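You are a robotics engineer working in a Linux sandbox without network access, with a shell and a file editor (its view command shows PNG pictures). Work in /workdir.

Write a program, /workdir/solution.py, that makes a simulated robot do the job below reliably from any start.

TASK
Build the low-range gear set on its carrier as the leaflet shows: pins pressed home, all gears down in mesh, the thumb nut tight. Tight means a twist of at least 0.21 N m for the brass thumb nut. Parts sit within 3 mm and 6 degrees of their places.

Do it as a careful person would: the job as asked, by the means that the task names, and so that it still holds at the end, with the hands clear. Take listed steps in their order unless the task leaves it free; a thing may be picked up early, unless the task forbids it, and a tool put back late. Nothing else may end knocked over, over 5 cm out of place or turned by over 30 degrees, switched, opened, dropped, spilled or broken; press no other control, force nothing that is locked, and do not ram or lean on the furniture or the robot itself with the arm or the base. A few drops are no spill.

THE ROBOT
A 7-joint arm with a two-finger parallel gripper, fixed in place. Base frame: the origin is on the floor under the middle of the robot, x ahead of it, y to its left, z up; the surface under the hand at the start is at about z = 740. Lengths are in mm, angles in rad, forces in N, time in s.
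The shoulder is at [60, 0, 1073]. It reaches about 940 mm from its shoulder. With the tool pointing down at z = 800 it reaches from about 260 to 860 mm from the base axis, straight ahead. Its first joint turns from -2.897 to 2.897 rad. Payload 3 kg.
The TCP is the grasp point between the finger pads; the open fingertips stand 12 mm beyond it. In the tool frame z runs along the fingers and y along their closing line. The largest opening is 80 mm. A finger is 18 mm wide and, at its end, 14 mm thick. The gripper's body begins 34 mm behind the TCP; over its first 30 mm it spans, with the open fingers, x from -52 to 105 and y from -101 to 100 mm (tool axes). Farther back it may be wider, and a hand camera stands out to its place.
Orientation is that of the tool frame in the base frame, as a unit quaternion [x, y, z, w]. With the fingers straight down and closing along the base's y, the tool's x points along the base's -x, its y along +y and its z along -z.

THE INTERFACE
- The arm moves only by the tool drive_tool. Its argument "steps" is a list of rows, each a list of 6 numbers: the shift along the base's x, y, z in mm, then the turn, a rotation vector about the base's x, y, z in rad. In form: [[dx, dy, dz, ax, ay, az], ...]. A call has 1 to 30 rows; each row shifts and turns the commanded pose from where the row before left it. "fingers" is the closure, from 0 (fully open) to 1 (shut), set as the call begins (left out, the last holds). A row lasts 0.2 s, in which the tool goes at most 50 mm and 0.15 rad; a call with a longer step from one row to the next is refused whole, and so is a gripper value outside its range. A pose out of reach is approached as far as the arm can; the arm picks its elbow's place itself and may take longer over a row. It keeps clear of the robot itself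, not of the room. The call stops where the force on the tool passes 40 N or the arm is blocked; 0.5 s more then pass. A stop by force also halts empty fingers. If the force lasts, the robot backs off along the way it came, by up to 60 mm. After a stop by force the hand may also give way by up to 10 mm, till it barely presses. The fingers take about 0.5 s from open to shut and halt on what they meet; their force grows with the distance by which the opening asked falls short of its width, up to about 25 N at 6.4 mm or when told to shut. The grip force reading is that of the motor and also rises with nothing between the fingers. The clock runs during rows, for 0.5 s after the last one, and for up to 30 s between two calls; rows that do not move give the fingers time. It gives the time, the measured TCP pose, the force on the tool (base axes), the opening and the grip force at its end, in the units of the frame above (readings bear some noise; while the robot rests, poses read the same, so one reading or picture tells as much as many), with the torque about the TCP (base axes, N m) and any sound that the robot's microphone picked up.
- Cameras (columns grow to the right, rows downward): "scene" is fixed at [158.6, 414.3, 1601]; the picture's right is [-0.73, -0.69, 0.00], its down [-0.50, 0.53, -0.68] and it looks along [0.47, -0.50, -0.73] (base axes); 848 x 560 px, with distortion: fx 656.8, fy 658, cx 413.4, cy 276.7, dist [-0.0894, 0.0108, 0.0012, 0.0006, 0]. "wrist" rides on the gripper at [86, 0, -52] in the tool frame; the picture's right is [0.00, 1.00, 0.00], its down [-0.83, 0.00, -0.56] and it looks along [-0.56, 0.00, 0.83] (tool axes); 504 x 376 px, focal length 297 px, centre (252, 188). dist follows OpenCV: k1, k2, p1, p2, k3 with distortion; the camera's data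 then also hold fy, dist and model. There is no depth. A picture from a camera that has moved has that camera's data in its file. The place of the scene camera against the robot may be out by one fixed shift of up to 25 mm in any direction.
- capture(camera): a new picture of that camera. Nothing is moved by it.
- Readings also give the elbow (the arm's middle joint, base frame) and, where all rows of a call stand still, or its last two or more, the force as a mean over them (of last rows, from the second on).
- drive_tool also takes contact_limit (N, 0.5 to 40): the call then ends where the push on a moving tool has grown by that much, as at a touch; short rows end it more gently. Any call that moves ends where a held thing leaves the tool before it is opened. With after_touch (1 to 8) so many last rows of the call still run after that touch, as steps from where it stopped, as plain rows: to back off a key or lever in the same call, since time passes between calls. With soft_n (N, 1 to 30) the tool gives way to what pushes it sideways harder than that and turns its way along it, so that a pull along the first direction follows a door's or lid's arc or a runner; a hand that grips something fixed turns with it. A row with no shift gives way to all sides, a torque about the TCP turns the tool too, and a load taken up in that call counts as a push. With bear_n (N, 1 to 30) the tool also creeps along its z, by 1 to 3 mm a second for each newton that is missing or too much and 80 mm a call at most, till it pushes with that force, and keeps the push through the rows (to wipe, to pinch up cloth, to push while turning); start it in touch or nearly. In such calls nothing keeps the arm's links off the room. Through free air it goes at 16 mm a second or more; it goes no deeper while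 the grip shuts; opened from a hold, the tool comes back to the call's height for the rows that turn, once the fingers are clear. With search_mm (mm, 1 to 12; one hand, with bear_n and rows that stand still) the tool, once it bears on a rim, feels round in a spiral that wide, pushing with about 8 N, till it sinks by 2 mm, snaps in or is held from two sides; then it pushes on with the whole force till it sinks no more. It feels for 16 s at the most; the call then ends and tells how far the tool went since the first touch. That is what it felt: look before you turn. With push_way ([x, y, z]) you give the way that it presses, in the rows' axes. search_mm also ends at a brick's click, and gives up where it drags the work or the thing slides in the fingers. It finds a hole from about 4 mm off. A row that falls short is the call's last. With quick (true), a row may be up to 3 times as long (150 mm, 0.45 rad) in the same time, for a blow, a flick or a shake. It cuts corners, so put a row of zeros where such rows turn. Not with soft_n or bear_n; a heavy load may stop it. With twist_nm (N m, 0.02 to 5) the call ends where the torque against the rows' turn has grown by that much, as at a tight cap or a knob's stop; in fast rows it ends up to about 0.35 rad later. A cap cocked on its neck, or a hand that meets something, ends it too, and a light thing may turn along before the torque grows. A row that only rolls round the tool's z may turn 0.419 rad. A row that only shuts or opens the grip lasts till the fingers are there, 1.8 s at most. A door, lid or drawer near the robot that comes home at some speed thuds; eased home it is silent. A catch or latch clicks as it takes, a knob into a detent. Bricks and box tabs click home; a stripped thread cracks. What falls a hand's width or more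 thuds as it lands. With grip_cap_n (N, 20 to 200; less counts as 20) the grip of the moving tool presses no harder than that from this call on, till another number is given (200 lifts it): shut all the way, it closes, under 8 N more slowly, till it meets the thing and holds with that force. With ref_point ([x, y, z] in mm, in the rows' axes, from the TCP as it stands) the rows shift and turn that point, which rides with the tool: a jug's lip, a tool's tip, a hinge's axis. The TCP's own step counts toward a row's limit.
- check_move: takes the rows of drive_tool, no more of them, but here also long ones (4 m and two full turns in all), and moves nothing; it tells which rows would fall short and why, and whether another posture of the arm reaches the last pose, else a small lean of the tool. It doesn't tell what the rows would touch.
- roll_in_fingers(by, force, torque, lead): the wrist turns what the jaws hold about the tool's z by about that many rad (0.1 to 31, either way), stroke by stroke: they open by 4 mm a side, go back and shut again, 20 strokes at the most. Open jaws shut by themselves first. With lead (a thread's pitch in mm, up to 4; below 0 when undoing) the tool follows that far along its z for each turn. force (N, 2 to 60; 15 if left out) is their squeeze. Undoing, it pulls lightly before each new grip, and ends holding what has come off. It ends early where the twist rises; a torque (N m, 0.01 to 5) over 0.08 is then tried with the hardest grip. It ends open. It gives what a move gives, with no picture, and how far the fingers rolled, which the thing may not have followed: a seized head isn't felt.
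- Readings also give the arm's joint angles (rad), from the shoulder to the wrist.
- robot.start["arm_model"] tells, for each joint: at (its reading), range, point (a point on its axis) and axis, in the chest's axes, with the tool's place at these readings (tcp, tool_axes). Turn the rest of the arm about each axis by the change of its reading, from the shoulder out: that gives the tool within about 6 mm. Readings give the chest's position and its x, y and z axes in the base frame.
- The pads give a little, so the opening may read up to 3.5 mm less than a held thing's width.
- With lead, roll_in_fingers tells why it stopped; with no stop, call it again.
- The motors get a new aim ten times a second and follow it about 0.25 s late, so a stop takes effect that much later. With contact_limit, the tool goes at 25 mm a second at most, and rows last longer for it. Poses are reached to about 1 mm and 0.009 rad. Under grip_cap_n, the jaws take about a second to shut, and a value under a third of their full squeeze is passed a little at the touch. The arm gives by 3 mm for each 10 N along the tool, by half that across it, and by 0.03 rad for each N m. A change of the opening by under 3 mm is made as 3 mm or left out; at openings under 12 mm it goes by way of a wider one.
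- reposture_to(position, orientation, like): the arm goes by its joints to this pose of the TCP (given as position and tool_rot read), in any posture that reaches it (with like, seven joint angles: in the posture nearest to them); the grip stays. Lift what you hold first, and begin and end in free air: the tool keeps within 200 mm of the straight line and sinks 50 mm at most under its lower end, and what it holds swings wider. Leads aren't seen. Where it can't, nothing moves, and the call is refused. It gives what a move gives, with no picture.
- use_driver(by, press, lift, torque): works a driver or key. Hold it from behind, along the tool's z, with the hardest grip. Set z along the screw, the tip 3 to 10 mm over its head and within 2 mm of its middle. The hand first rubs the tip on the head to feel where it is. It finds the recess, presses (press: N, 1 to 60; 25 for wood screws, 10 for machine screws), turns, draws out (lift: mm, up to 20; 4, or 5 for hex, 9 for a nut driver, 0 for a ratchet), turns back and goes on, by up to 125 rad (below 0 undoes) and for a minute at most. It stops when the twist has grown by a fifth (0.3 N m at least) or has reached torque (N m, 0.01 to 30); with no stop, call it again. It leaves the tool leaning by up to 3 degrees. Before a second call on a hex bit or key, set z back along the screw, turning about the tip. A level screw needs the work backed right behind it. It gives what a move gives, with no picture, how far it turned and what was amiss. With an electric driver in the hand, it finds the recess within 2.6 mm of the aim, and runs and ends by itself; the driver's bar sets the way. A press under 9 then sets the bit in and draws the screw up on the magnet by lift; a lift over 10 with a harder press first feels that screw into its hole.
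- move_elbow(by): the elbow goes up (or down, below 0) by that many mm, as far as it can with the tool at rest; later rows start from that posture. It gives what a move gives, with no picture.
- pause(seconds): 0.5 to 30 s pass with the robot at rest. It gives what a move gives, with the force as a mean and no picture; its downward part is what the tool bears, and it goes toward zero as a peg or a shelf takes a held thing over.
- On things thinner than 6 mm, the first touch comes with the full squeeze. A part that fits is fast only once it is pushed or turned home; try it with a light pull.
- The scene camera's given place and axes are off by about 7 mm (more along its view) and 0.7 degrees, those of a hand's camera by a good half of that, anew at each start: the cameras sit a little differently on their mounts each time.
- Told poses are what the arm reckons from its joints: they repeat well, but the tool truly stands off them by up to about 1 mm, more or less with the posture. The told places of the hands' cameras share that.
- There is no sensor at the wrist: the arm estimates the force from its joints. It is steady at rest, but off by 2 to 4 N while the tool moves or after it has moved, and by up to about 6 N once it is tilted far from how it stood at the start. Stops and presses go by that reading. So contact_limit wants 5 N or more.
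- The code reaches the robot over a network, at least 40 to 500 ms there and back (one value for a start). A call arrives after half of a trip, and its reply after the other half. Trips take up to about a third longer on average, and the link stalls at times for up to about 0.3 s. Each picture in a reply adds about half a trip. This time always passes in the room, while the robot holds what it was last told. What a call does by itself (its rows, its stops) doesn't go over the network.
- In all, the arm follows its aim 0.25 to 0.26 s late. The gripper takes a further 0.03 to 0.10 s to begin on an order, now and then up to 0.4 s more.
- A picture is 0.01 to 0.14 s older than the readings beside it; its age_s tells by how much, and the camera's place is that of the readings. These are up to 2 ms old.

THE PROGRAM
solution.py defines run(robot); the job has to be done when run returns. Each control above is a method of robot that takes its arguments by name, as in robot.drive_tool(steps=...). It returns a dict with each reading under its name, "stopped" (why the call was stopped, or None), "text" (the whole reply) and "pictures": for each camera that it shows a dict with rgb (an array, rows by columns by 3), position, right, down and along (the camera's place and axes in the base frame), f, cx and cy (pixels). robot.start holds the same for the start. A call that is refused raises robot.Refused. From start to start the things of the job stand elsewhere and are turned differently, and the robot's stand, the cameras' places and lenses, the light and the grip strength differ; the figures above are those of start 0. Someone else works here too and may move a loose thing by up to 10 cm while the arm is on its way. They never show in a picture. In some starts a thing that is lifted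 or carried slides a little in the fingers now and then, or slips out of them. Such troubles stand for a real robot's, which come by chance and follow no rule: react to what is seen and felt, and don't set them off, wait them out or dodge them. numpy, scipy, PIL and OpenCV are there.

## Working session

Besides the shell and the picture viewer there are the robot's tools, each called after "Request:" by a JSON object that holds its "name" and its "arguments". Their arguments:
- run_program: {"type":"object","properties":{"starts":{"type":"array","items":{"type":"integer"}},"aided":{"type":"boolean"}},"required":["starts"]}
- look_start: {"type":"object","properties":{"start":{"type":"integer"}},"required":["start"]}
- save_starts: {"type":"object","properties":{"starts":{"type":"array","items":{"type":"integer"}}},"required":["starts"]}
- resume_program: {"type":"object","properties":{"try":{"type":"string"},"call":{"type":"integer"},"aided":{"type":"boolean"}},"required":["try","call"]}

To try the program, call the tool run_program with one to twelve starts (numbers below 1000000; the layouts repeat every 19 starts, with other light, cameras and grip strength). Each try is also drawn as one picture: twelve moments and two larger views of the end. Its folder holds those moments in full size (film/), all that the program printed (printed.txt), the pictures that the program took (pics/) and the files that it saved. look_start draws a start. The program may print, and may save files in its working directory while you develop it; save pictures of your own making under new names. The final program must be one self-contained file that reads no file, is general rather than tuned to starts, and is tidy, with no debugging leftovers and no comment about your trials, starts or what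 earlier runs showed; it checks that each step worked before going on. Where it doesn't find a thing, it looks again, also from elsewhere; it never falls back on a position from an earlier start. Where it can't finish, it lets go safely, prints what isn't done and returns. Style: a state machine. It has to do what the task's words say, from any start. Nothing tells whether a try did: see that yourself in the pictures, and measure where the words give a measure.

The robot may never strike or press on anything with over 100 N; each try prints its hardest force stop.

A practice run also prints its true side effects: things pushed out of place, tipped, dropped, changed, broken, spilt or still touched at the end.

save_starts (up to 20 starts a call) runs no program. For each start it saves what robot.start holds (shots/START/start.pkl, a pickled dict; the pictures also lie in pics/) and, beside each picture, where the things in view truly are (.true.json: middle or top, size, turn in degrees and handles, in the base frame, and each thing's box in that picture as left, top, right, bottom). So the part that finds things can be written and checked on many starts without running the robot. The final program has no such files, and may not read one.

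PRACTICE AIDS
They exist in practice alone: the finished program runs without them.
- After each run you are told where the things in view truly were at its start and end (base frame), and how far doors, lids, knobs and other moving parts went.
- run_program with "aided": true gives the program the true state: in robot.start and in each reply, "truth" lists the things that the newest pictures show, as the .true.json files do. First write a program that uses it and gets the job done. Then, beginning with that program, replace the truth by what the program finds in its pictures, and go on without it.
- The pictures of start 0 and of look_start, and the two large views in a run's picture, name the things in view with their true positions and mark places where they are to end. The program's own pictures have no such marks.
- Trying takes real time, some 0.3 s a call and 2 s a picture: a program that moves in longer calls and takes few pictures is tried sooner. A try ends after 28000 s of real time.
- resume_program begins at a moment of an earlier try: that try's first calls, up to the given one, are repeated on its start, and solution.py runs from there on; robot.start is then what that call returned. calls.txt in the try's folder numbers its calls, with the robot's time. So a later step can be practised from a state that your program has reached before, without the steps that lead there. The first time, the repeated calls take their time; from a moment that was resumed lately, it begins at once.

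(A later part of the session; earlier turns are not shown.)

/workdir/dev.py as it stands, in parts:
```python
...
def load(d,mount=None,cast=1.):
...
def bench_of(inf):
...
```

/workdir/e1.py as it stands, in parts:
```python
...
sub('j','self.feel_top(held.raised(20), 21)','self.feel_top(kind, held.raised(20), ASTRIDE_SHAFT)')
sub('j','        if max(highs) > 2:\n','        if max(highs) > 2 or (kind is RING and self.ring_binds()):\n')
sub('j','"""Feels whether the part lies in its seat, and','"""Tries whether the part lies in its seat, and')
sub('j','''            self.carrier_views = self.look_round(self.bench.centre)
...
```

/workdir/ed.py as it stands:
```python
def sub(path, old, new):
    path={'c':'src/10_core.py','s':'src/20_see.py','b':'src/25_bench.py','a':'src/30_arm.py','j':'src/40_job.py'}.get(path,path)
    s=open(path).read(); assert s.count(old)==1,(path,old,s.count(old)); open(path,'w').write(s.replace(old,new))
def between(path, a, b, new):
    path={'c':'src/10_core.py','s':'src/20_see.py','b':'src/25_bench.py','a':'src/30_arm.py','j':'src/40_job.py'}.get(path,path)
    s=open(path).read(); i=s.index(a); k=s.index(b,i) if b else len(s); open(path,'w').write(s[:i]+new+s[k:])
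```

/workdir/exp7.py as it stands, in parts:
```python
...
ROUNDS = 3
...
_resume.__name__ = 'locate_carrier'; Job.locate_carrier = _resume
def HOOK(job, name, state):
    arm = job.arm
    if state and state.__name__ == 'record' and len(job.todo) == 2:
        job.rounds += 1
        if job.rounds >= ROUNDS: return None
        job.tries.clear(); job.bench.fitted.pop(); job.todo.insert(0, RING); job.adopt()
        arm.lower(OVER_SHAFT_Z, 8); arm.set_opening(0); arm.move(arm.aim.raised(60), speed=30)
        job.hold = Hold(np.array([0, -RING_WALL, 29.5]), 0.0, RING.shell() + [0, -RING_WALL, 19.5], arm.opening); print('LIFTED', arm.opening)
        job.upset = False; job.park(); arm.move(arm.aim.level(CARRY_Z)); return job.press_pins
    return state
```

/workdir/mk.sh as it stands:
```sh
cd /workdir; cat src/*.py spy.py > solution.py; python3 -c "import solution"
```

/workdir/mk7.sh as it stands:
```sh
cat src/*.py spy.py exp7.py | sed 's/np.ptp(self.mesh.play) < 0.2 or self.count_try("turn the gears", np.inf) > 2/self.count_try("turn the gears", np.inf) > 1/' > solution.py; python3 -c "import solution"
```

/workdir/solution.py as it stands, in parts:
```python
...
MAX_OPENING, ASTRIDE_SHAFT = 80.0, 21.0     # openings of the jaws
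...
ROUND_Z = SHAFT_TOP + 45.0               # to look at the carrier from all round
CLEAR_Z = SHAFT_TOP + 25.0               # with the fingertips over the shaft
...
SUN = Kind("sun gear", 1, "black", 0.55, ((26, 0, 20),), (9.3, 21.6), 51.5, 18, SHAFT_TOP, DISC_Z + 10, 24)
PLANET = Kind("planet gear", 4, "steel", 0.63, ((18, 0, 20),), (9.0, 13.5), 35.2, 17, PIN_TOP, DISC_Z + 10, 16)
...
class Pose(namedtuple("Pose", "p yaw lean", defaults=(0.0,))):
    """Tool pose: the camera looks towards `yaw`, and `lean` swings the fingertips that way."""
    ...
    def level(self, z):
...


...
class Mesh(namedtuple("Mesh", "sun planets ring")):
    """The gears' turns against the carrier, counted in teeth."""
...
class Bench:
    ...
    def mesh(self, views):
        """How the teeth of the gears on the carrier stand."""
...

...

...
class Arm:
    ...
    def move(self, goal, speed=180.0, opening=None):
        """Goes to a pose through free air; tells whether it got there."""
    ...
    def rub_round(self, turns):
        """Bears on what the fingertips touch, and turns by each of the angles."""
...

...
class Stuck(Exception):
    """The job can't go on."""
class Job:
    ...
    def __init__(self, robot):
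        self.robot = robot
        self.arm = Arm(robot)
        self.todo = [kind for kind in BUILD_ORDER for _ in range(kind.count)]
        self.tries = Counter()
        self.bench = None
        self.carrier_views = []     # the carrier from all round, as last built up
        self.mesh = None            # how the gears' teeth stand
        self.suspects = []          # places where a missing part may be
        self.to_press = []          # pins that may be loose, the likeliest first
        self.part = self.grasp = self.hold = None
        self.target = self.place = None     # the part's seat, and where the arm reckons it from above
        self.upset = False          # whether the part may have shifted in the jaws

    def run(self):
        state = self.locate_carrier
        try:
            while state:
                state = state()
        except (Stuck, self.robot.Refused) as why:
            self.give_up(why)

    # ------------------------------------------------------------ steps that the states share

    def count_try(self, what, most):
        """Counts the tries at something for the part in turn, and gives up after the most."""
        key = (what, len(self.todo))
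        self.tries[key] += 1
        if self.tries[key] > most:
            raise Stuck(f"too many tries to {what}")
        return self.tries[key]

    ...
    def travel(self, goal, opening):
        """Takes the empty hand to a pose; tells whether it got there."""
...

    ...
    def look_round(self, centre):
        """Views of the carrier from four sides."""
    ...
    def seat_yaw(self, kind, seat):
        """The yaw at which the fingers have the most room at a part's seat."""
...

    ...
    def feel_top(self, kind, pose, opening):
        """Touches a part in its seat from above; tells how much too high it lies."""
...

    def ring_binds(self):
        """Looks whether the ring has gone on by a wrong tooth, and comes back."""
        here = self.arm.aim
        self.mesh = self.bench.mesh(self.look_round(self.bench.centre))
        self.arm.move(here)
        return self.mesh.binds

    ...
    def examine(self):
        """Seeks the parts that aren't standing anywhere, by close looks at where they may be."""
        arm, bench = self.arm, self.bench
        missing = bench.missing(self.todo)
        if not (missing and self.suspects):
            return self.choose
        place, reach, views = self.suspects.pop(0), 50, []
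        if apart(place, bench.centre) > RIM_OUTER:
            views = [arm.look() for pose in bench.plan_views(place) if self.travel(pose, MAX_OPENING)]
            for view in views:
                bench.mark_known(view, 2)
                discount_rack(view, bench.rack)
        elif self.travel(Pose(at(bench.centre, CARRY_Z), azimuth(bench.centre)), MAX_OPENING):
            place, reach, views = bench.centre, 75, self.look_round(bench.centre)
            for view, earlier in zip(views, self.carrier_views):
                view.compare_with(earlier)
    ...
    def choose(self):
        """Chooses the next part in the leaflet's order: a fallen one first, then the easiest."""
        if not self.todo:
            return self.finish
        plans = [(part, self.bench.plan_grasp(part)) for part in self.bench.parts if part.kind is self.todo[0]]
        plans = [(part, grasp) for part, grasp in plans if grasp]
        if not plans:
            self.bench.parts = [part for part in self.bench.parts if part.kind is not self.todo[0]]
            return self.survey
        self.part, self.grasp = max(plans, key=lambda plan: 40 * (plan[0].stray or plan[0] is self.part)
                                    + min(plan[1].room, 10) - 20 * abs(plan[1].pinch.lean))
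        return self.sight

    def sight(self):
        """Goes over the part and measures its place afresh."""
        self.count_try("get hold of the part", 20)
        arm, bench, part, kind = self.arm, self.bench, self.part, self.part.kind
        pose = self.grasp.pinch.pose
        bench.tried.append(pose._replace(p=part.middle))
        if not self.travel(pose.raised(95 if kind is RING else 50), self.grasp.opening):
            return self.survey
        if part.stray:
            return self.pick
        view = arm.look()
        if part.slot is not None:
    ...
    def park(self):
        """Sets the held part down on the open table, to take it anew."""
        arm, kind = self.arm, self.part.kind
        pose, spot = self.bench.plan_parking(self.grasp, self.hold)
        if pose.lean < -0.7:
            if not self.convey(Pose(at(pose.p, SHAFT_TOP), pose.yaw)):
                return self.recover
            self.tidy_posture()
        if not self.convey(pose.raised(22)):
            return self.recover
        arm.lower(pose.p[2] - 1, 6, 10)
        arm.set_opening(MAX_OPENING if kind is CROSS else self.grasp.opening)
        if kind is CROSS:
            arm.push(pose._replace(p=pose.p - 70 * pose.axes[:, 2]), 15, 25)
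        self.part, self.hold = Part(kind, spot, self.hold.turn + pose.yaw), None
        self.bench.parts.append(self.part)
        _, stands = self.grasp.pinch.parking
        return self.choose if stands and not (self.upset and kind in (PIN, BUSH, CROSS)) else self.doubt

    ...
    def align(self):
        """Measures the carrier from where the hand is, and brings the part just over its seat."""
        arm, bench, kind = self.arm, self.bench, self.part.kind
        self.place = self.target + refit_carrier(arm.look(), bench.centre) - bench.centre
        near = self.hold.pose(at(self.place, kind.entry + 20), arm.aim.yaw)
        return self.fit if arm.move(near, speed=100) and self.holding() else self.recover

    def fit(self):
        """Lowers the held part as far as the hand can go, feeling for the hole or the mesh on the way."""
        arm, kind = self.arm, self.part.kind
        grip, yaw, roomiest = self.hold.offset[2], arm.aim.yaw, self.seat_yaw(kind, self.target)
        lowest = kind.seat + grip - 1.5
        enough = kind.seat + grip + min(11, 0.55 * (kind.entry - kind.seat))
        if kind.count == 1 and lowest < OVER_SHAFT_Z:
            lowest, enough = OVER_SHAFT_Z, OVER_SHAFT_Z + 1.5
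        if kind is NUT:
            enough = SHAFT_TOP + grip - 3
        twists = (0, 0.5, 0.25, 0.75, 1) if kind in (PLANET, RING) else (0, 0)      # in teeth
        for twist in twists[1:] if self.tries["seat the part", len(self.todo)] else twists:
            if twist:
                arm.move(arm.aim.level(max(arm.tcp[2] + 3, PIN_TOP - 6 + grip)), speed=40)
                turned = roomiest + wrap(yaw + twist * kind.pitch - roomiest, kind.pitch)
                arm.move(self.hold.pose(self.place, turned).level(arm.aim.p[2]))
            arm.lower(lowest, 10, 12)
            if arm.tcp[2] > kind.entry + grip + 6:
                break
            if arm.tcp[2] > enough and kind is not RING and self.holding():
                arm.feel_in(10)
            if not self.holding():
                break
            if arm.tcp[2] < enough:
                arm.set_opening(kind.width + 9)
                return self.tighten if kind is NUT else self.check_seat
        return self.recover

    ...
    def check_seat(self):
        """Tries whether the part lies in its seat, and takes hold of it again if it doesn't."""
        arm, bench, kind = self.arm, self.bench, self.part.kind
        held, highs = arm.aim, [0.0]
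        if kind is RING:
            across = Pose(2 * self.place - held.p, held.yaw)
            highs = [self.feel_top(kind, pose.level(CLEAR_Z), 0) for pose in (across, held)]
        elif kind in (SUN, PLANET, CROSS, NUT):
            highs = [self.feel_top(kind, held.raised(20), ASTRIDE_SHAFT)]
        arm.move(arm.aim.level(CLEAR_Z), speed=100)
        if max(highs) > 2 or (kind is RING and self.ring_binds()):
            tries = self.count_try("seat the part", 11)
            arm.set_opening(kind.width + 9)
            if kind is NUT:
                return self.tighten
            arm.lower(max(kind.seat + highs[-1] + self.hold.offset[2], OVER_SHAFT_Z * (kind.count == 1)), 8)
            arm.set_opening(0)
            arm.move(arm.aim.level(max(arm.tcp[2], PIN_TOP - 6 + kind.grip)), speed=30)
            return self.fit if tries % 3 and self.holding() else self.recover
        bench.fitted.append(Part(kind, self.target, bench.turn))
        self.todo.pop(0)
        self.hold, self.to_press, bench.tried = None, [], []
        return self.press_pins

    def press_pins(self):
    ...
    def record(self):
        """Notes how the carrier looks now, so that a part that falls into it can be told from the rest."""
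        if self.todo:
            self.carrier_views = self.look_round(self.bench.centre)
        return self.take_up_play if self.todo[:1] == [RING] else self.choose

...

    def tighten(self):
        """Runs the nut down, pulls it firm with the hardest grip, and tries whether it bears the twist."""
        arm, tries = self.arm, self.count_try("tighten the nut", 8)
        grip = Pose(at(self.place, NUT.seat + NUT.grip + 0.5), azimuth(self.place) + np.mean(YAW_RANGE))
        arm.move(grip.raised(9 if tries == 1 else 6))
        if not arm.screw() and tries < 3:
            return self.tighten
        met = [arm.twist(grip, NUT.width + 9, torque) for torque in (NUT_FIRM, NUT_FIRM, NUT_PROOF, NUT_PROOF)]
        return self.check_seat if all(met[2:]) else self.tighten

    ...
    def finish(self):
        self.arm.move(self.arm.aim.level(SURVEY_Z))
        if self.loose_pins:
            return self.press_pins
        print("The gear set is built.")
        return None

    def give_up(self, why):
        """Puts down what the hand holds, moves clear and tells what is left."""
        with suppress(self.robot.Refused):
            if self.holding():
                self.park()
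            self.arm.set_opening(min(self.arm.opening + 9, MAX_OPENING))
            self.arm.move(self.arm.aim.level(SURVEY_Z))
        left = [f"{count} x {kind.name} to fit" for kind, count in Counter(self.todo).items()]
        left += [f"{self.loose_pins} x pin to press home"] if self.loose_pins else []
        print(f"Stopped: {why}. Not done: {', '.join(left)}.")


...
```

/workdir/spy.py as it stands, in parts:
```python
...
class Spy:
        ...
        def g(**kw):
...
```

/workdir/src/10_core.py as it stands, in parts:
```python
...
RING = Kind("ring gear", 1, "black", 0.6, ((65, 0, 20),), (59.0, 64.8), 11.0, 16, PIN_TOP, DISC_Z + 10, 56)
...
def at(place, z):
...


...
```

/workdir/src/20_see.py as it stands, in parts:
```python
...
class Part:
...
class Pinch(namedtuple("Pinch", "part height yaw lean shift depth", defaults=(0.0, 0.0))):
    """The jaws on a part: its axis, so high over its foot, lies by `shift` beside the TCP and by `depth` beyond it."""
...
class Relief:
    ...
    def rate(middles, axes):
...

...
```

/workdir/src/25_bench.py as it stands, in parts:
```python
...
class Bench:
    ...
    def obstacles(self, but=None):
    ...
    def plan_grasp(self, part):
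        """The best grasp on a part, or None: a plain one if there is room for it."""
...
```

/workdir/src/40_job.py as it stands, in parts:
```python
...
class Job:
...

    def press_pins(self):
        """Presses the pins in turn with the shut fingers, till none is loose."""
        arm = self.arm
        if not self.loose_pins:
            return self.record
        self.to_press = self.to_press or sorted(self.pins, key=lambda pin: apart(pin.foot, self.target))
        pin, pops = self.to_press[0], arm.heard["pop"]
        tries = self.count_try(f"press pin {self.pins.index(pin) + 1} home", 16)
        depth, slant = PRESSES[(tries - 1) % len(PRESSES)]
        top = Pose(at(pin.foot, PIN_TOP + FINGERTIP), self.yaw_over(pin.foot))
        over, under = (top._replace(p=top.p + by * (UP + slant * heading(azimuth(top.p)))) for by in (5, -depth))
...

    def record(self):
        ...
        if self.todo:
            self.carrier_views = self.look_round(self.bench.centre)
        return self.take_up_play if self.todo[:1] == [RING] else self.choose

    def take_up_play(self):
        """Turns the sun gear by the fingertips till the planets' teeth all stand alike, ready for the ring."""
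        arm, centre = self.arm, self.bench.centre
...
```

```bash
cd /workdir && sed -n '/^class Pinch/,/def parking/p' src/20_see.py; sed -n '/^def bench_of/,$p' dev.py; cat > t36.py <<'E'
from dev import *
L=pickle.load(open('runs/055_start45/log.pkl','rb'))
inf=[r['info'] for n,t,kw,r in L if t=='examine'][0]
B=bench_of(inf); B=B[0] if isinstance(B,tuple) else B
p=Part(RING,at(B.centre,790),stray=True); ob=B.obstacles()
t=time.time(); g=B.plan_grasp(p); print(g.pinch[1:],g[1:],g.pinch.pose,time.time()-t)
for lean in (0,0.25,0.42,-0.45,-0.55,-0.65,-0.75):
    print(lean,[(h,round(B.rate(Pinch(p,h,B.turn+dy,lean),9,ob).room,1)) for h in (28,26,24,22) for dy in (0,)], [(dy,round(B.rate(Pinch(p,25,B.turn+dy,lean),6,ob).room,1)) for dy in (-.15,-.1,-.05,0,.05,.1,.15)])
E
python3 t36.py
```

```text
class Pinch(namedtuple("Pinch", "part height yaw lean shift depth", defaults=(0.0, 0.0))):
    """The jaws on a part: its axis, so high over its foot, lies by `shift` beside the TCP and by `depth` beyond it."""

    @property
    def askew(self):
        """How much the part's axis points along the jaws' closing line."""
        return abs(self.part.axis @ heading(self.yaw + PI / 2))

    @property
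    def endwise(self):
        return self.askew > 0.9 and self.part.kind is not RING

    @property
    def width(self):
        kind = self.part.kind
        return kind.height if self.endwise else kind.width

    @property
    def point(self):
        """The point of the part that the pads take between them: on its axis, or in the ring's wall."""
        part, y = self.part, heading(self.yaw + PI / 2)
        wall = (y - (y @ part.axis) * part.axis) / np.sqrt(1.0001 - self.askew ** 2)
        return part.foot + self.height * part.axis + (part.kind is RING) * RING_WALL * wall

    def jaws(self):
        """The TCP's pose, high enough to clear what the part rests on, and the opening that just passes the part."""
        part, kind, lean, points = self.part, self.part.kind, self.lean, self.part.points
        axes = Pose(part.foot, self.yaw, lean).axes
        overhang = max(-FINGERTIP * np.sin(lean) - PAD * np.cos(lean), 0) * (self.depth == 0)
        tcp = self.point - axes @ [self.shift, 0, self.depth] + 1.5 * overhang * heading(self.yaw)
        floor = part.foot[2] + (kind is CROSS) * EYE_HEIGHT if part.axis[2] == 1 else points[:, 2].min()
        tcp[2] = max(tcp[2], floor + FINGERTIP * np.cos(lean) + PAD * abs(np.sin(lean)) + 1.2)
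        x, y, z = ((points - tcp) @ axes).T
        y = y[(np.abs(x) < PAD + 2) & (z < FINGERTIP + 3) & (np.abs(y) < (30 if kind is RING else 80))]
        if part.axis[2] == 1 or not len(y):
            return Pose(tcp, self.yaw, lean), self.width
        return Pose(tcp + (y.max() + y.min()) / 2 * axes[:, 1], self.yaw, lean), max(np.ptp(y), self.width)

    @property
    def pose(self):
        return self.jaws()[0]

    @property
    def drawbacks(self):
        """How much less it is liked than a plain upright grasp, in mm of room."""
        return (20 * min(self.askew, np.sqrt(1.0001 - self.askew ** 2)) + 3 * self.endwise
                + 0.5 * abs(self.yaw - azimuth(self.part.foot)) + (self.height != self.part.kind.grip)
                + 12 * (not self.parking[1]) + (4 + 2 * abs(self.lean) if self.lean else 0))

    @property
    def parking(self):
def bench_of(inf):
    B=Bench(inf['centre'],inf['turn'])
    for k in ('table','leaflet','rack'): setattr(B,k,inf.get(k) and Block(*inf[k]))
    B.parts=[Part(KN[p[0]],*p[1:]) for p in inf.get('parts',[])]; B.fitted=[Part(KN[p[0]],p[1]) for p in inf.get('fitted',[])]
    return B
def groups(V,tag='examine'):
    G=[]
    for v in V:
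        if v.tag!=tag or v.cam!='wrist': continue
        if G and v.i-G[-1][-1].i<=7 and len(v.info.get('suspects',[]))==len(G[-1][-1].info.get('suspects',[])): G[-1].append(v)
        else: G.append([v])
    return G
(np.float64(17.0), np.float64(3.150036293795146), np.float64(-0.719348884787774), np.float64(-4.5308115585810205), np.float64(7.9510435573030325)) (np.float64(18.969116541735907), np.float64(1.5089968059065004), np.float64(-12.728965328619735)) Pose(p=array([608.31, -88.41, 815.97]), yaw=np.float64(3.150036293795146), lean=np.float64(-0.719348884787774)) 10.611219882965088
0 [(28, np.float64(0.0)), (26, np.float64(-2.0)), (24, np.float64(-3.5)), (22, np.float64(-3.5))] [(-0.15, np.float64(-3.0)), (-0.1, np.float64(-3.0)), (-0.05, np.float64(-3.0)), (0, np.float64(-3.0)), (0.05, np.float64(-3.0)), (0.1, np.float64(-3.0)), (0.15, np.float64(-3.0))]
0.25 [(28, np.float64(-0.3)), (26, np.float64(-2.2)), (24, np.float64(-2.4)), (22, np.float64(-4.4))] [(-0.15, np.float64(-4.3)), (-0.1, np.float64(-3.5)), (-0.05, np.float64(-2.4)), (0, np.float64(-2.4)), (0.05, np.float64(-2.4)), (0.1, np.float64(-2.4)), (0.15, np.float64(-2.4))]
0.42 [(28, np.float64(0.7)), (26, np.float64(-1.1)), (24, np.float64(-2.6)), (22, np.float64(-3.2))] [(-0.15, np.float64(-2.7)), (-0.1, np.float64(-2.1)), (-0.05, np.float64(-2.1)), (0, np.float64(-1.6)), (0.05, np.float64(-1.6)), (0.1, np.float64(-1.6)), (0.15, np.float64(-1.6))]
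-0.45 [(28, np.float64(0.7)), (26, np.float64(-0.7)), (24, np.float64(-2.3)), (22, np.float64(-2.3))] [(-0.15, np.float64(-1.7)), (-0.1, np.float64(-1.7)), (-0.05, np.float64(-1.7)), (0, np.float64(-1.7)), (0.05, np.float64(-1.7)), (0.1, np.float64(-1.7)), (0.15, np.float64(-3.0))]
-0.55 [(28, np.float64(0.5)), (26, np.float64(0.5)), (24, np.float64(-1.3)), (22, np.float64(-2.3))] [(-0.15, np.float64(-1.0)), (-0.1, np.float64(0.5)), (-0.05, np.float64(0.4)), (0, np.float64(-0.3)), (0.05, np.float64(-0.3)), (0.1, np.float64(-1.8)), (0.15, np.float64(-2.7))]
-0.65 [(28, np.float64(1.3)), (26, np.float64(0.8)), (24, np.float64(-0.0)), (22, np.float64(-1.8))] [(-0.15, np.float64(-0.4)), (-0.1, np.float64(0.5)), (-0.05, np.float64(0.5)), (0, np.float64(0.5)), (0.05, np.float64(-0.5)), (0.1, np.float64(-1.7)), (0.15, np.float64(-1.7))]
-0.75 [(28, np.float64(2.3)), (26, np.float64(1.3)), (24, np.float64(-0.4)), (22, np.float64(-0.4))] [(-0.15, np.float64(-1.8)), (-0.1, np.float64(-0.4)), (-0.05, np.float64(0.3)), (0, np.float64(0.3)), (0.05, np.float64(1.0)), (0.1, np.float64(-0.5)), (0.15, np.float64(-0.5))]
```

```bash
cd /workdir && cat > e2.py <<'E'
from ed import *
between('j','    def ring_binds(self):','    # -----','')
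sub('j','        if max(highs) > 2 or (kind is RING and self.ring_binds()):\n','        if max(highs) > 2:\n')
sub('j','"""Tries whether the part lies in its seat, and','"""Feels whether the part lies in its seat, and')
sub('j','''        arm, bench, kind = self.arm, self.bench, self.part.kind
        held, highs''','''        arm, kind = self.arm, self.part.kind
        held, highs''')
sub('j','''        bench.fitted.append(Part(kind, self.target, bench.turn))
        self.todo.pop(0)
        self.hold, self.to_press, bench.tried = None, [], []
        return self.press_pins
''','''        self.hold = None
        return self.check_mesh if kind is RING else self.tick_off

    def check_mesh(self):
        """Looks whether the ring has taken each planet by the right tooth; if not, it has to come off again."""
        self.mesh = self.bench.mesh(self.look_round(self.bench.centre))
        if not self.mesh.binds or self.count_try("mesh the ring") > 4:
            return self.tick_off
        self.bench.parts.append(Part(RING, self.target, stray=True))
        return self.choose

    def tick_off(self):
        """Notes the part as fitted."""
        self.bench.fitted.append(Part(self.todo.pop(0), self.target, self.bench.turn))
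        self.to_press, self.bench.tried = [], []
        return self.press_pins
''')
sub('j','def count_try(self, what, most):','def count_try(self, what, most=np.inf):')
between('j','        return self.take_up_play if self.todo[:1]','    def tighten','''        return self.choose

''')
sub('j','''                                    + min(plan[1].room, 10) - 20 * abs(plan[1].pinch.lean))
        return self.sight
''','''                                    + min(plan[1].room, 10) - 20 * abs(plan[1].pinch.lean))
        return self.take_up_play if self.part.kind is RING and not self.part.stray else self.sight

    def take_up_play(self):
        """Turns the sun gear by the fingertips till the planets' teeth all stand alike, ready for the ring."""
        arm, centre = self.arm, self.bench.centre
        over = Pose(at(centre, CLEAR_Z), self.seat_yaw(SUN, centre) - SUN.pitch / 2)
        if self.travel(over, ASTRIDE_SHAFT) and self.feel_top(SUN, over, ASTRIDE_SHAFT) < 2:
            arm.rub_round([SUN.pitch, -SUN.pitch / 5])
        arm.move(arm.aim.level(max(arm.aim.p[2], ROUND_Z)), speed=100)
        self.mesh = self.bench.mesh(self.look_round(centre))
        alike = np.ptp(self.mesh.play) < 0.25
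        return self.sight if alike or self.count_try("turn the gears") > 2 else self.take_up_play
''')
sub('j','''        self.mesh = None            # how the gears' teeth stand
''','')
sub('j','''        self.bench = None
''','''        self.bench = None
        self.mesh = Mesh(0.0, np.full(4, 0.5), 0.0)
''')
sub('j','''        twists = (0, 0.5, 0.25, 0.75, 1) if kind in (PLANET, RING) else (0, 0)      # in teeth
''','''        by_feel = kind is PLANET or (kind is RING and self.tries["carry the part", len(self.todo)] > 1)
        twists = (0, 0.5, 0.25, 0.75, 1) if by_feel else (0, 0)     # in teeth
''')
sub('j','''        print("The gear set is built.")
''','''        if self.mesh.binds:
            raise Stuck("the ring gear didn't go on by the right teeth")
        print("The gear set is built.")
''')
sub('j','''        print(f"Stopped''','''        left += ["the ring gear to mesh freely"] if self.mesh.binds and RING not in self.todo else []
        print(f"Stopped''')
s=open('exp7.py').read()
s=s[:s.index('def HOOK')]+'''def HOOK(job, name, state):
    arm = job.arm
    if _tm.time() - _t0 > 420: return None
    if state and state.__name__ == 'record' and len(job.todo) == 2:
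        job.rounds += 1
        if job.rounds >= ROUNDS: return None
        job.tries.clear(); job.bench.fitted.pop(); job.todo.insert(0, RING)
        job.bench.parts.append(Part(RING, job.target, stray=True)); return job.choose
    return state
'''
open('exp7.py','w').write(s)
E
python3 e2.py; echo 'cat src/*.py spy.py exp7.py > solution.py; python3 -c "import solution"' > mk7.sh; sh mk7.sh
```

```text
(no output)
```

Request:
{"name": "resume_program", "arguments": {"try": "051_start45", "call": 524, "aided": true}}

```text
start 45: the program ran to its end; ended at 1329 s after 172 calls; force stops 0; side effects: gs ring is still touched; picture: runs/056_start45/film.png
truly, at the start (base frame, mm): bronze bush middle [545.0, -340.0, 756.0], turned 102.0 degrees; planet gear middle [829.0, -362.0, 750.0], turned 32.0 degrees; bronze bush middle [474.0, -105.0, 756.0], turned -13.0 degrees; planet gear middle [806.0, -287.0, 750.0], turned -171.0 degrees; bronze bush middle [606.0, -200.0, 756.0], turned 14.0 degrees; planet gear middle [517.0, -452.0, 750.0], turned 175.0 degrees; bronze bush middle [459.0, -234.0, 756.0], turned -21.0 degrees; planet gear middle [660.0, -430.0, 750.0], turned -98.0 degrees; thrust bearing middle [553.0, 282.0, 745.0], turned -114.0 degrees; sun gear middle [733.0, -63.0, 750.0], turned -164.0 degrees; ring gear middle [407.0, 78.0, 750.0], turned -93.0 degrees; carrier cross middle [411.0, 260.0, 752.0], turned 119.0 degrees; planet pin middle [713.0, -205.0, 770.0], turned -94.0 degrees; planet pin middle [709.0, -249.0, 770.0], turned -94.0 degrees; planet pin middle [706.0, -293.0, 770.0], turned -94.0 degrees; planet pin middle [703.0, -337.0, 770.0], turned -94.0 degrees
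truly, at the end (base frame, mm): bronze bush middle [637.0, -59.0, 797.0], turned 91.0 degrees; planet gear middle [637.0, -1.0, 801.0], turned 56.0 degrees; bronze bush middle [582.0, -59.0, 796.0], turned -106.0 degrees; planet gear middle [581.0, -2.0, 800.0], turned -35.0 degrees; bronze bush middle [637.0, -1.0, 797.0], turned 95.0 degrees; planet gear middle [636.0, -59.0, 802.0], turned 179.0 degrees; bronze bush middle [582.0, -2.0, 796.0], turned 138.0 degrees; planet gear middle [583.0, -58.0, 800.0], turned -170.0 degrees; sun gear middle [610.0, -30.0, 800.0], turned 34.0 degrees; ring gear middle [611.0, -30.0, 811.0], turned -102.0 degrees; carrier cross middle [411.0, 260.0, 752.0], turned 119.0 degrees; planet pin middle [637.0, -59.0, 798.0], turned -101.0 degrees; planet pin middle [637.0, -1.0, 797.0], turned -30.0 degrees; planet pin middle [582.0, -58.0, 796.0], turned -168.0 degrees; brass thumb nut middle [670.0, 409.0, 748.0], turned -170.0 degrees; pin holder middle [709.0, -269.0, 750.0], turned -94.0 degrees
```

```bash
cd /workdir; cut -c1-130 runs/056_start45/printed.txt | grep -v "ok rep" | head -100
```

```text
   3 #0 locate_carrier pin 17
  26 #15 adopt ring gear 3
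  31 #18 check_seat ring gear 3
      #24 {'contact_limit': 8} [613.3, 30.3, 822.0] [1.0, -1.3, 1.6] 0.0 changed by as much as was aske 
      ok highs [-0.2  0. ]
  51 #25 check_mesh ring gear 3
      MESH play [  4.  18.  20. -46.] ring play [-19.  -4.  -3.  31.] best 0.74 ring 0.10 True
  63 #33 choose ring gear 3
  74 #33 sight ring gear 3
  86 #38 pick ring gear 3 [609.6 -28.9 790. ] [ 3.2 -0.7  1.5]
  91 #42 doubt ring gear 3
  91 #42 examine ring gear 3
  93 #43 examine ring gear 3
      seen ring gear [609.6 -28.9 800. ] tilt 0 score 0.30 true ([611.0, -31.0, 800.0], 0)
 134 #62 examine ring gear 3
      seen ring gear [609.6 -28.9 800. ] tilt 0 score 0.26 true ([611.0, -31.0, 800.0], 0)
 178 #81 examine ring gear 3
      seen ring gear [609.6 -28.9 800. ] tilt 0 score 0.58 true ([611.0, -31.0, 800.0], 0)
 212 #92 adopt ring gear 3
 223 #95 check_seat ring gear 3
      ok highs [-0.4 -0.1]
 241 #102 check_mesh ring gear 3
      MESH play [  2.  18.  19. -46.] ring play [-22.  -6.  -5.  30.] best 0.74 ring 0.12 True
 252 #110 choose ring gear 3
 262 #110 sight ring gear 3
 273 #114 pick ring gear 3 [609.6 -28.9 790. ] [-1.6 -0.7  1.5]
 289 #118 park ring gear 3 [-16.  -59.5  20.3] 10.8
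      #119 {} [668.5, -31.3, 885.3] [-3.0, -2.7, 0.7] 0.0 the held thing left the tool;  pop, pop
      FELL [] from [609.6 -28.9 790. ] centre [609.6 -28.9 780. ]
 297 #120 recover ring gear 3
 301 #121 survey ring gear 3
 323 #136 examine ring gear 3
      seen ring gear [609.6 -28.9 800. ] tilt 0 score 0.58 true ([611.0, -30.0, 800.0], 0)
 351 #147 adopt ring gear 3
 361 #150 check_seat ring gear 3
      ok highs [-0.2 -0.1]
 382 #157 check_mesh ring gear 3
      MESH play [  3.   9.  17. -40.] ring play [-20. -13.  -6.  37.] best 0.69 ring 0.03 True
 396 #165 choose ring gear 3
 407 #165 sight ring gear 3
 417 #168 pick ring gear 3 [609.6 -28.9 790. ] [ 1.6 -0.7  1.6]
      #172 {} [553.0, -27.0, 838.4] [11.9, -1.2, -9.8] 11.0 None pop
                                                                                                                                  
```

```bash
cd /workdir && cat > e3.py <<'E'
from ed import *
between('j','''        self.hold = None
        return self.check_mesh''','    def press_pins','''        bench.fitted.append(Part(kind, self.target, bench.turn))
        self.todo.pop(0)
        self.hold, self.to_press, bench.tried = None, [], []
        return self.press_pins

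''')
sub('j','''        arm, kind = self.arm, self.part.kind
        held, highs''','''        arm, bench, kind = self.arm, self.bench, self.part.kind
        held, highs''')
sub('j','''            self.carrier_views = self.look_round(self.bench.centre)
        return self.choose
''','''            self.carrier_views = self.look_round(self.bench.centre)
        if self.part.kind is RING:
            self.mesh = self.bench.mesh(self.carrier_views)
        return self.choose
''')
sub('j','''        """Presses the pins in turn with the shut fingers, till none is loose."""
        arm = self.arm
        if not self.loose_pins:
''','''        """Presses the pins in turn with the shut fingers till none is loose; one that won't hold is left till later."""
        arm = self.arm
        if not self.loose_pins or (self.todo and self.count_try("press the pins home") > 14):
''')
E
python3 e3.py; sh mk.sh; nproc; awk 'length>120{print FILENAME": "FNR}' src/*.py; cat rep.py | head -30
```

```text
2
import sys,glob,re
# compact report: only unusual events
for d in sorted(sum([glob.glob('/workdir/runs/'+a+('' if '_' in a else '_*')) for a in sys.argv[1:]],[])):
    print('==',d[14:]); cur=''; out=[]; pops={}
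    for l in open(d+'/printed.txt'):
        l=l.rstrip()
        if not l: continue
        m=re.match(r' *(\d+) #(\d+) (\w+) (.*?) ?(\d+)( |$)',l)
        if m:
            st,kind,left=m[3],m[4].replace(' gear','').split(' ')[-1],m[5]; cur=f'{st} {kind}{left}'
            if st not in('locate_carrier','calibrate','choose','sight','pick','carry','align','fit','check_seat','press_pins','tighten','finish','record','examine') and not(st=='survey' and int(m[2])<20): print(f'  #{m[2]} {cur}')
            continue
        s=l.strip()
        if s.startswith('truth'):
            v=[float(x) for x in re.findall(r'-?\d+\.?\d*',s.split('[')[1])]
            if max(map(abs,v[:3]))>2.4 or v[3]>2: print('  ',cur,s[6:])
        elif s.startswith('refit') or s.startswith('ok '): pass
        elif s.startswith('#'):
            if 'pop' in s: pops.setdefault(st+' '+kind,[]).append(s.split()[0])
            if 'changed by' in s or 'None' in s or "twist at the wrist" in s or "it sank and" in s or "torque grew" in s: continue
            print('  ',cur,re.sub(r"[{}',]",'',s)[:150])
        else: print('  ',cur,s[:170])
    print('   pops:',{k:' '.join(v) for k,v in pops.items()})
```

Request:
{"name": "run_program", "arguments": {"starts": [45,49,50,51]}}

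```text
start 45: the program ran to its end; ended at 1273 s after 628 calls; force stops 2, the hardest at 40 N; side effects: none; picture: runs/057_start45/film.png
truly, at the start (base frame, mm): bronze bush middle [545.0, -340.0, 756.0], turned 102.0 degrees; planet gear middle [829.0, -362.0, 750.0], turned 32.0 degrees; bronze bush middle [474.0, -105.0, 756.0], turned -13.0 degrees; planet gear middle [806.0, -287.0, 750.0], turned -171.0 degrees; bronze bush middle [606.0, -200.0, 756.0], turned 14.0 degrees; planet gear middle [517.0, -452.0, 750.0], turned 175.0 degrees; bronze bush middle [459.0, -234.0, 756.0], turned -21.0 degrees; planet gear middle [660.0, -430.0, 750.0], turned -98.0 degrees; thrust bearing middle [553.0, 282.0, 745.0], turned -114.0 degrees; sun gear middle [733.0, -63.0, 750.0], turned -164.0 degrees; ring gear middle [407.0, 78.0, 750.0], turned -93.0 degrees; carrier cross middle [411.0, 260.0, 752.0], turned 119.0 degrees; planet pin middle [713.0, -205.0, 770.0], turned -94.0 degrees; planet pin middle [709.0, -249.0, 770.0], turned -94.0 degrees; planet pin middle [706.0, -293.0, 770.0], turned -94.0 degrees; planet pin middle [703.0, -337.0, 770.0], turned -94.0 degrees
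truly, at the end (base frame, mm): planet gear middle [638.0, -1.0, 800.0], turned 23.0 degrees; planet gear middle [582.0, -1.0, 800.0], turned -48.0 degrees; planet gear middle [639.0, -58.0, 800.0], turned 159.0 degrees; planet gear middle [582.0, -58.0, 800.0], turned 176.0 degrees; sun gear middle [610.0, -30.0, 800.0], turned 55.0 degrees; ring gear middle [610.0, -29.0, 800.0], turned -106.0 degrees; carrier cross middle [610.0, -30.0, 824.0], turned 90.0 degrees; planet pin middle [638.0, -2.0, 796.0], turned -33.0 degrees; planet pin middle [582.0, -2.0, 796.0], turned 79.0 degrees; planet pin middle [582.0, -58.0, 796.0], turned -169.0 degrees; planet pin middle [638.0, -58.0, 796.0], turned -105.0 degrees; brass thumb nut middle [610.0, -30.0, 844.0], turned 174.0 degrees; leaflet middle [914.0, 6.0, 873.0], turned -92.0 degrees; pin holder middle [709.0, -268.0, 750.0], turned -94.0 degrees

start 49: the program ran to its end; ended at 1788 s after 756 calls; force stops 1, the hardest at 40 N; side effects: none; picture: runs/057_start49/film.png
truly, at the start (base frame, mm): bronze bush middle [436.0, -7.0, 756.0], turned 11.0 degrees; planet gear middle [559.0, -107.0, 750.0], turned -125.0 degrees; bronze bush middle [668.0, -215.0, 756.0], turned 150.0 degrees; planet gear middle [447.0, -130.0, 750.0], turned -159.0 degrees; bronze bush middle [568.0, -201.0, 756.0], turned 146.0 degrees; planet gear middle [650.0, -304.0, 750.0], turned -126.0 degrees; bronze bush middle [717.0, 36.0, 756.0], turned -86.0 degrees; planet gear middle [466.0, -255.0, 750.0], turned 98.0 degrees; thrust bearing middle [697.0, 280.0, 745.0], turned -126.0 degrees; sun gear middle [617.0, 476.0, 750.0], turned -165.0 degrees; ring gear middle [571.0, 259.0, 750.0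], turned 22.0 degrees; carrier cross middle [385.0, 287.0, 752.0], turned 69.0 degrees; planet pin middle [722.0, -96.0, 770.0], turned -86.0 degrees; planet pin middle [725.0, -140.0, 770.0], turned -86.0 degrees; planet pin middle [728.0, -184.0, 770.0], turned -86.0 degrees; planet pin middle [731.0, -228.0, 770.0], turned -86.0 degrees
truly, at the end (base frame, mm): planet gear middle [532.0, 98.0, 800.0], turned 7.0 degrees; planet gear middle [588.0, 98.0, 800.0], turned -131.0 degrees; planet gear middle [588.0, 41.0, 800.0], turned -177.0 degrees; planet gear middle [532.0, 42.0, 800.0], turned -60.0 degrees; sun gear middle [560.0, 70.0, 800.0], turned -86.0 degrees; ring gear middle [560.0, 69.0, 800.0], turned 107.0 degrees; carrier cross middle [560.0, 70.0, 824.0], turned 90.0 degrees; planet pin middle [532.0, 98.0, 796.0], turned 59.0 degrees; planet pin middle [532.0, 42.0, 796.0], turned 147.0 degrees; planet pin middle [588.0, 42.0, 796.0], turned -101.0 degrees; planet pin middle [588.0, 98.0, 796.0], turned -56.0 degrees; brass thumb nut middle [560.0, 70.0, 844.0], turned 55.0 degrees; leaflet middle [869.0, 58.0, 873.0], turned -89.0 degrees; pin holder middle [726.0, -164.0, 750.0], turned -87.0 degrees

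start 50: the program ran to its end; ended at 1414 s after 658 calls; force stops 0; side effects: none; picture: runs/057_start50/film.png
truly, at the start (base frame, mm): bronze bush middle [651.0, -178.0, 756.0], turned 131.0 degrees; planet gear middle [778.0, -295.0, 750.0], turned -78.0 degrees; bronze bush middle [666.0, -70.0, 756.0], turned 165.0 degrees; planet gear middle [562.0, -118.0, 750.0], turned -7.0 degrees; bronze bush middle [619.0, -35.0, 756.0], turned -34.0 degrees; planet gear middle [867.0, -200.0, 750.0], turned -26.0 degrees; bronze bush middle [551.0, -15.0, 756.0], turned -5.0 degrees; planet gear middle [790.0, -198.0, 750.0], turned -50.0 degrees; thrust bearing middle [757.0, 22.0, 745.0], turned 12.0 degrees; sun gear middle [763.0, 173.0, 750.0], turned -53.0 degrees; ring gear middle [569.0, 289.0, 750.0], turned -2.0 degrees; carrier cross middle [534.0, 440.0, 752.0], turned 17.0 degrees; planet pin middle [720.0, -39.0, 770.0], turned -90.0 degrees; planet pin middle [720.0, -83.0, 770.0], turned -90.0 degrees; planet pin middle [720.0, -127.0, 770.0], turned -90.0 degrees; planet pin middle [720.0, -171.0, 770.0], turned -90.0 degrees
truly, at the end (base frame, mm): planet gear middle [582.0, 92.0, 800.0], turned 142.0 degrees; planet gear middle [638.0, 92.0, 800.0], turned -37.0 degrees; planet gear middle [639.0, 148.0, 800.0], turned 76.0 degrees; bronze bush middle [582.0, 148.0, 796.0], turned 107.0 degrees; planet gear middle [582.0, 148.0, 800.0], turned 98.0 degrees; sun gear middle [610.0, 120.0, 800.0], turned 63.0 degrees; ring gear middle [610.0, 120.0, 800.0], turned -33.0 degrees; carrier cross middle [610.0, 120.0, 824.0], turned 90.0 degrees; planet pin middle [638.0, 92.0, 796.0], turned -106.0 degrees;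 planet pin middle [582.0, 92.0, 796.0], turned 144.0 degrees; planet pin middle [638.0, 148.0, 796.0], turned -32.0 degrees; planet pin middle [582.0, 148.0, 796.0], turned 73.0 degrees; brass thumb nut middle [610.0, 120.0, 844.0], turned 33.0 degrees; leaflet middle [919.0, 120.0, 873.0], turned -90.0 degrees; pin holder middle [720.0, -105.0, 750.0], turned -90.0 degrees

start 51: the program ran to its end; ended at 1620 s after 783 calls; force stops 1, the hardest at 40 N; side effects: none; picture: runs/057_start51/film.png
truly, at the start (base frame, mm): bronze bush middle [445.0, 424.0, 756.0], turned -117.0 degrees; planet gear middle [332.0, 403.0, 750.0], turned -135.0 degrees; bronze bush middle [548.0, 609.0, 756.0], turned 44.0 degrees; planet gear middle [705.0, 483.0, 750.0], turned -33.0 degrees; bronze bush middle [456.0, 365.0, 756.0], turned 49.0 degrees; planet gear middle [356.0, 286.0, 750.0], turned -40.0 degrees; bronze bush middle [510.0, 652.0, 756.0], turned 62.0 degrees; planet gear middle [671.0, 402.0, 750.0], turned -178.0 degrees; thrust bearing middle [471.0, 691.0, 745.0], turned 19.0 degrees; sun gear middle [58.0, 760.0, 750.0], turned 113.0 degrees; ring gear middle [178.0, 648.0, 750.0], turned -41.0 degrees; carrier cross middle [393.0, 736.0, 752.0], turned 126.0 degrees; planet pin middle [519.0, 564.0, 770.0], turned -44.0 degrees; planet pin middle [551.0, 534.0, 770.0], turned -44.0 degrees; planet pin middle [582.0, 503.0, 770.0], turned -44.0 degrees; planet pin middle [614.0, 473.0, 770.0], turned -44.0 degrees
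truly, at the end (base frame, mm): bronze bush middle [346.0, 547.0, 796.0], turned 95.0 degrees; planet gear middle [307.0, 587.0, 800.0], turned 4.0 degrees; planet gear middle [346.0, 627.0, 800.0], turned 105.0 degrees; bronze bush middle [387.0, 587.0, 796.0], turned 8.0 degrees; planet gear middle [387.0, 586.0, 800.0], turned -85.0 degrees; bronze bush middle [346.0, 627.0, 796.0], turned 106.0 degrees; planet gear middle [347.0, 547.0, 800.0], turned 50.0 degrees; sun gear middle [347.0, 587.0, 800.0], turned 152.0 degrees; ring gear middle [348.0, 587.0, 800.0], turned 16.0 degrees; carrier cross middle [347.0, 587.0, 824.0], turned 135.0 degrees; planet pin middle [387.0, 587.0, 796.0], turned -123.0 degrees; planet pin middle [347.0, 547.0, 796.0], turned -166.0 degrees; planet pin middle [347.0, 627.0, 796.0], turned 1.0 degrees; planet pin middle [307.0, 587.0, 796.0], turned 123.0 degrees; brass thumb nut middle [347.0, 587.0, 844.0], turned -116.0 degrees; leaflet middle [546.0, 818.0, 873.0], turned -46.0 degrees
```

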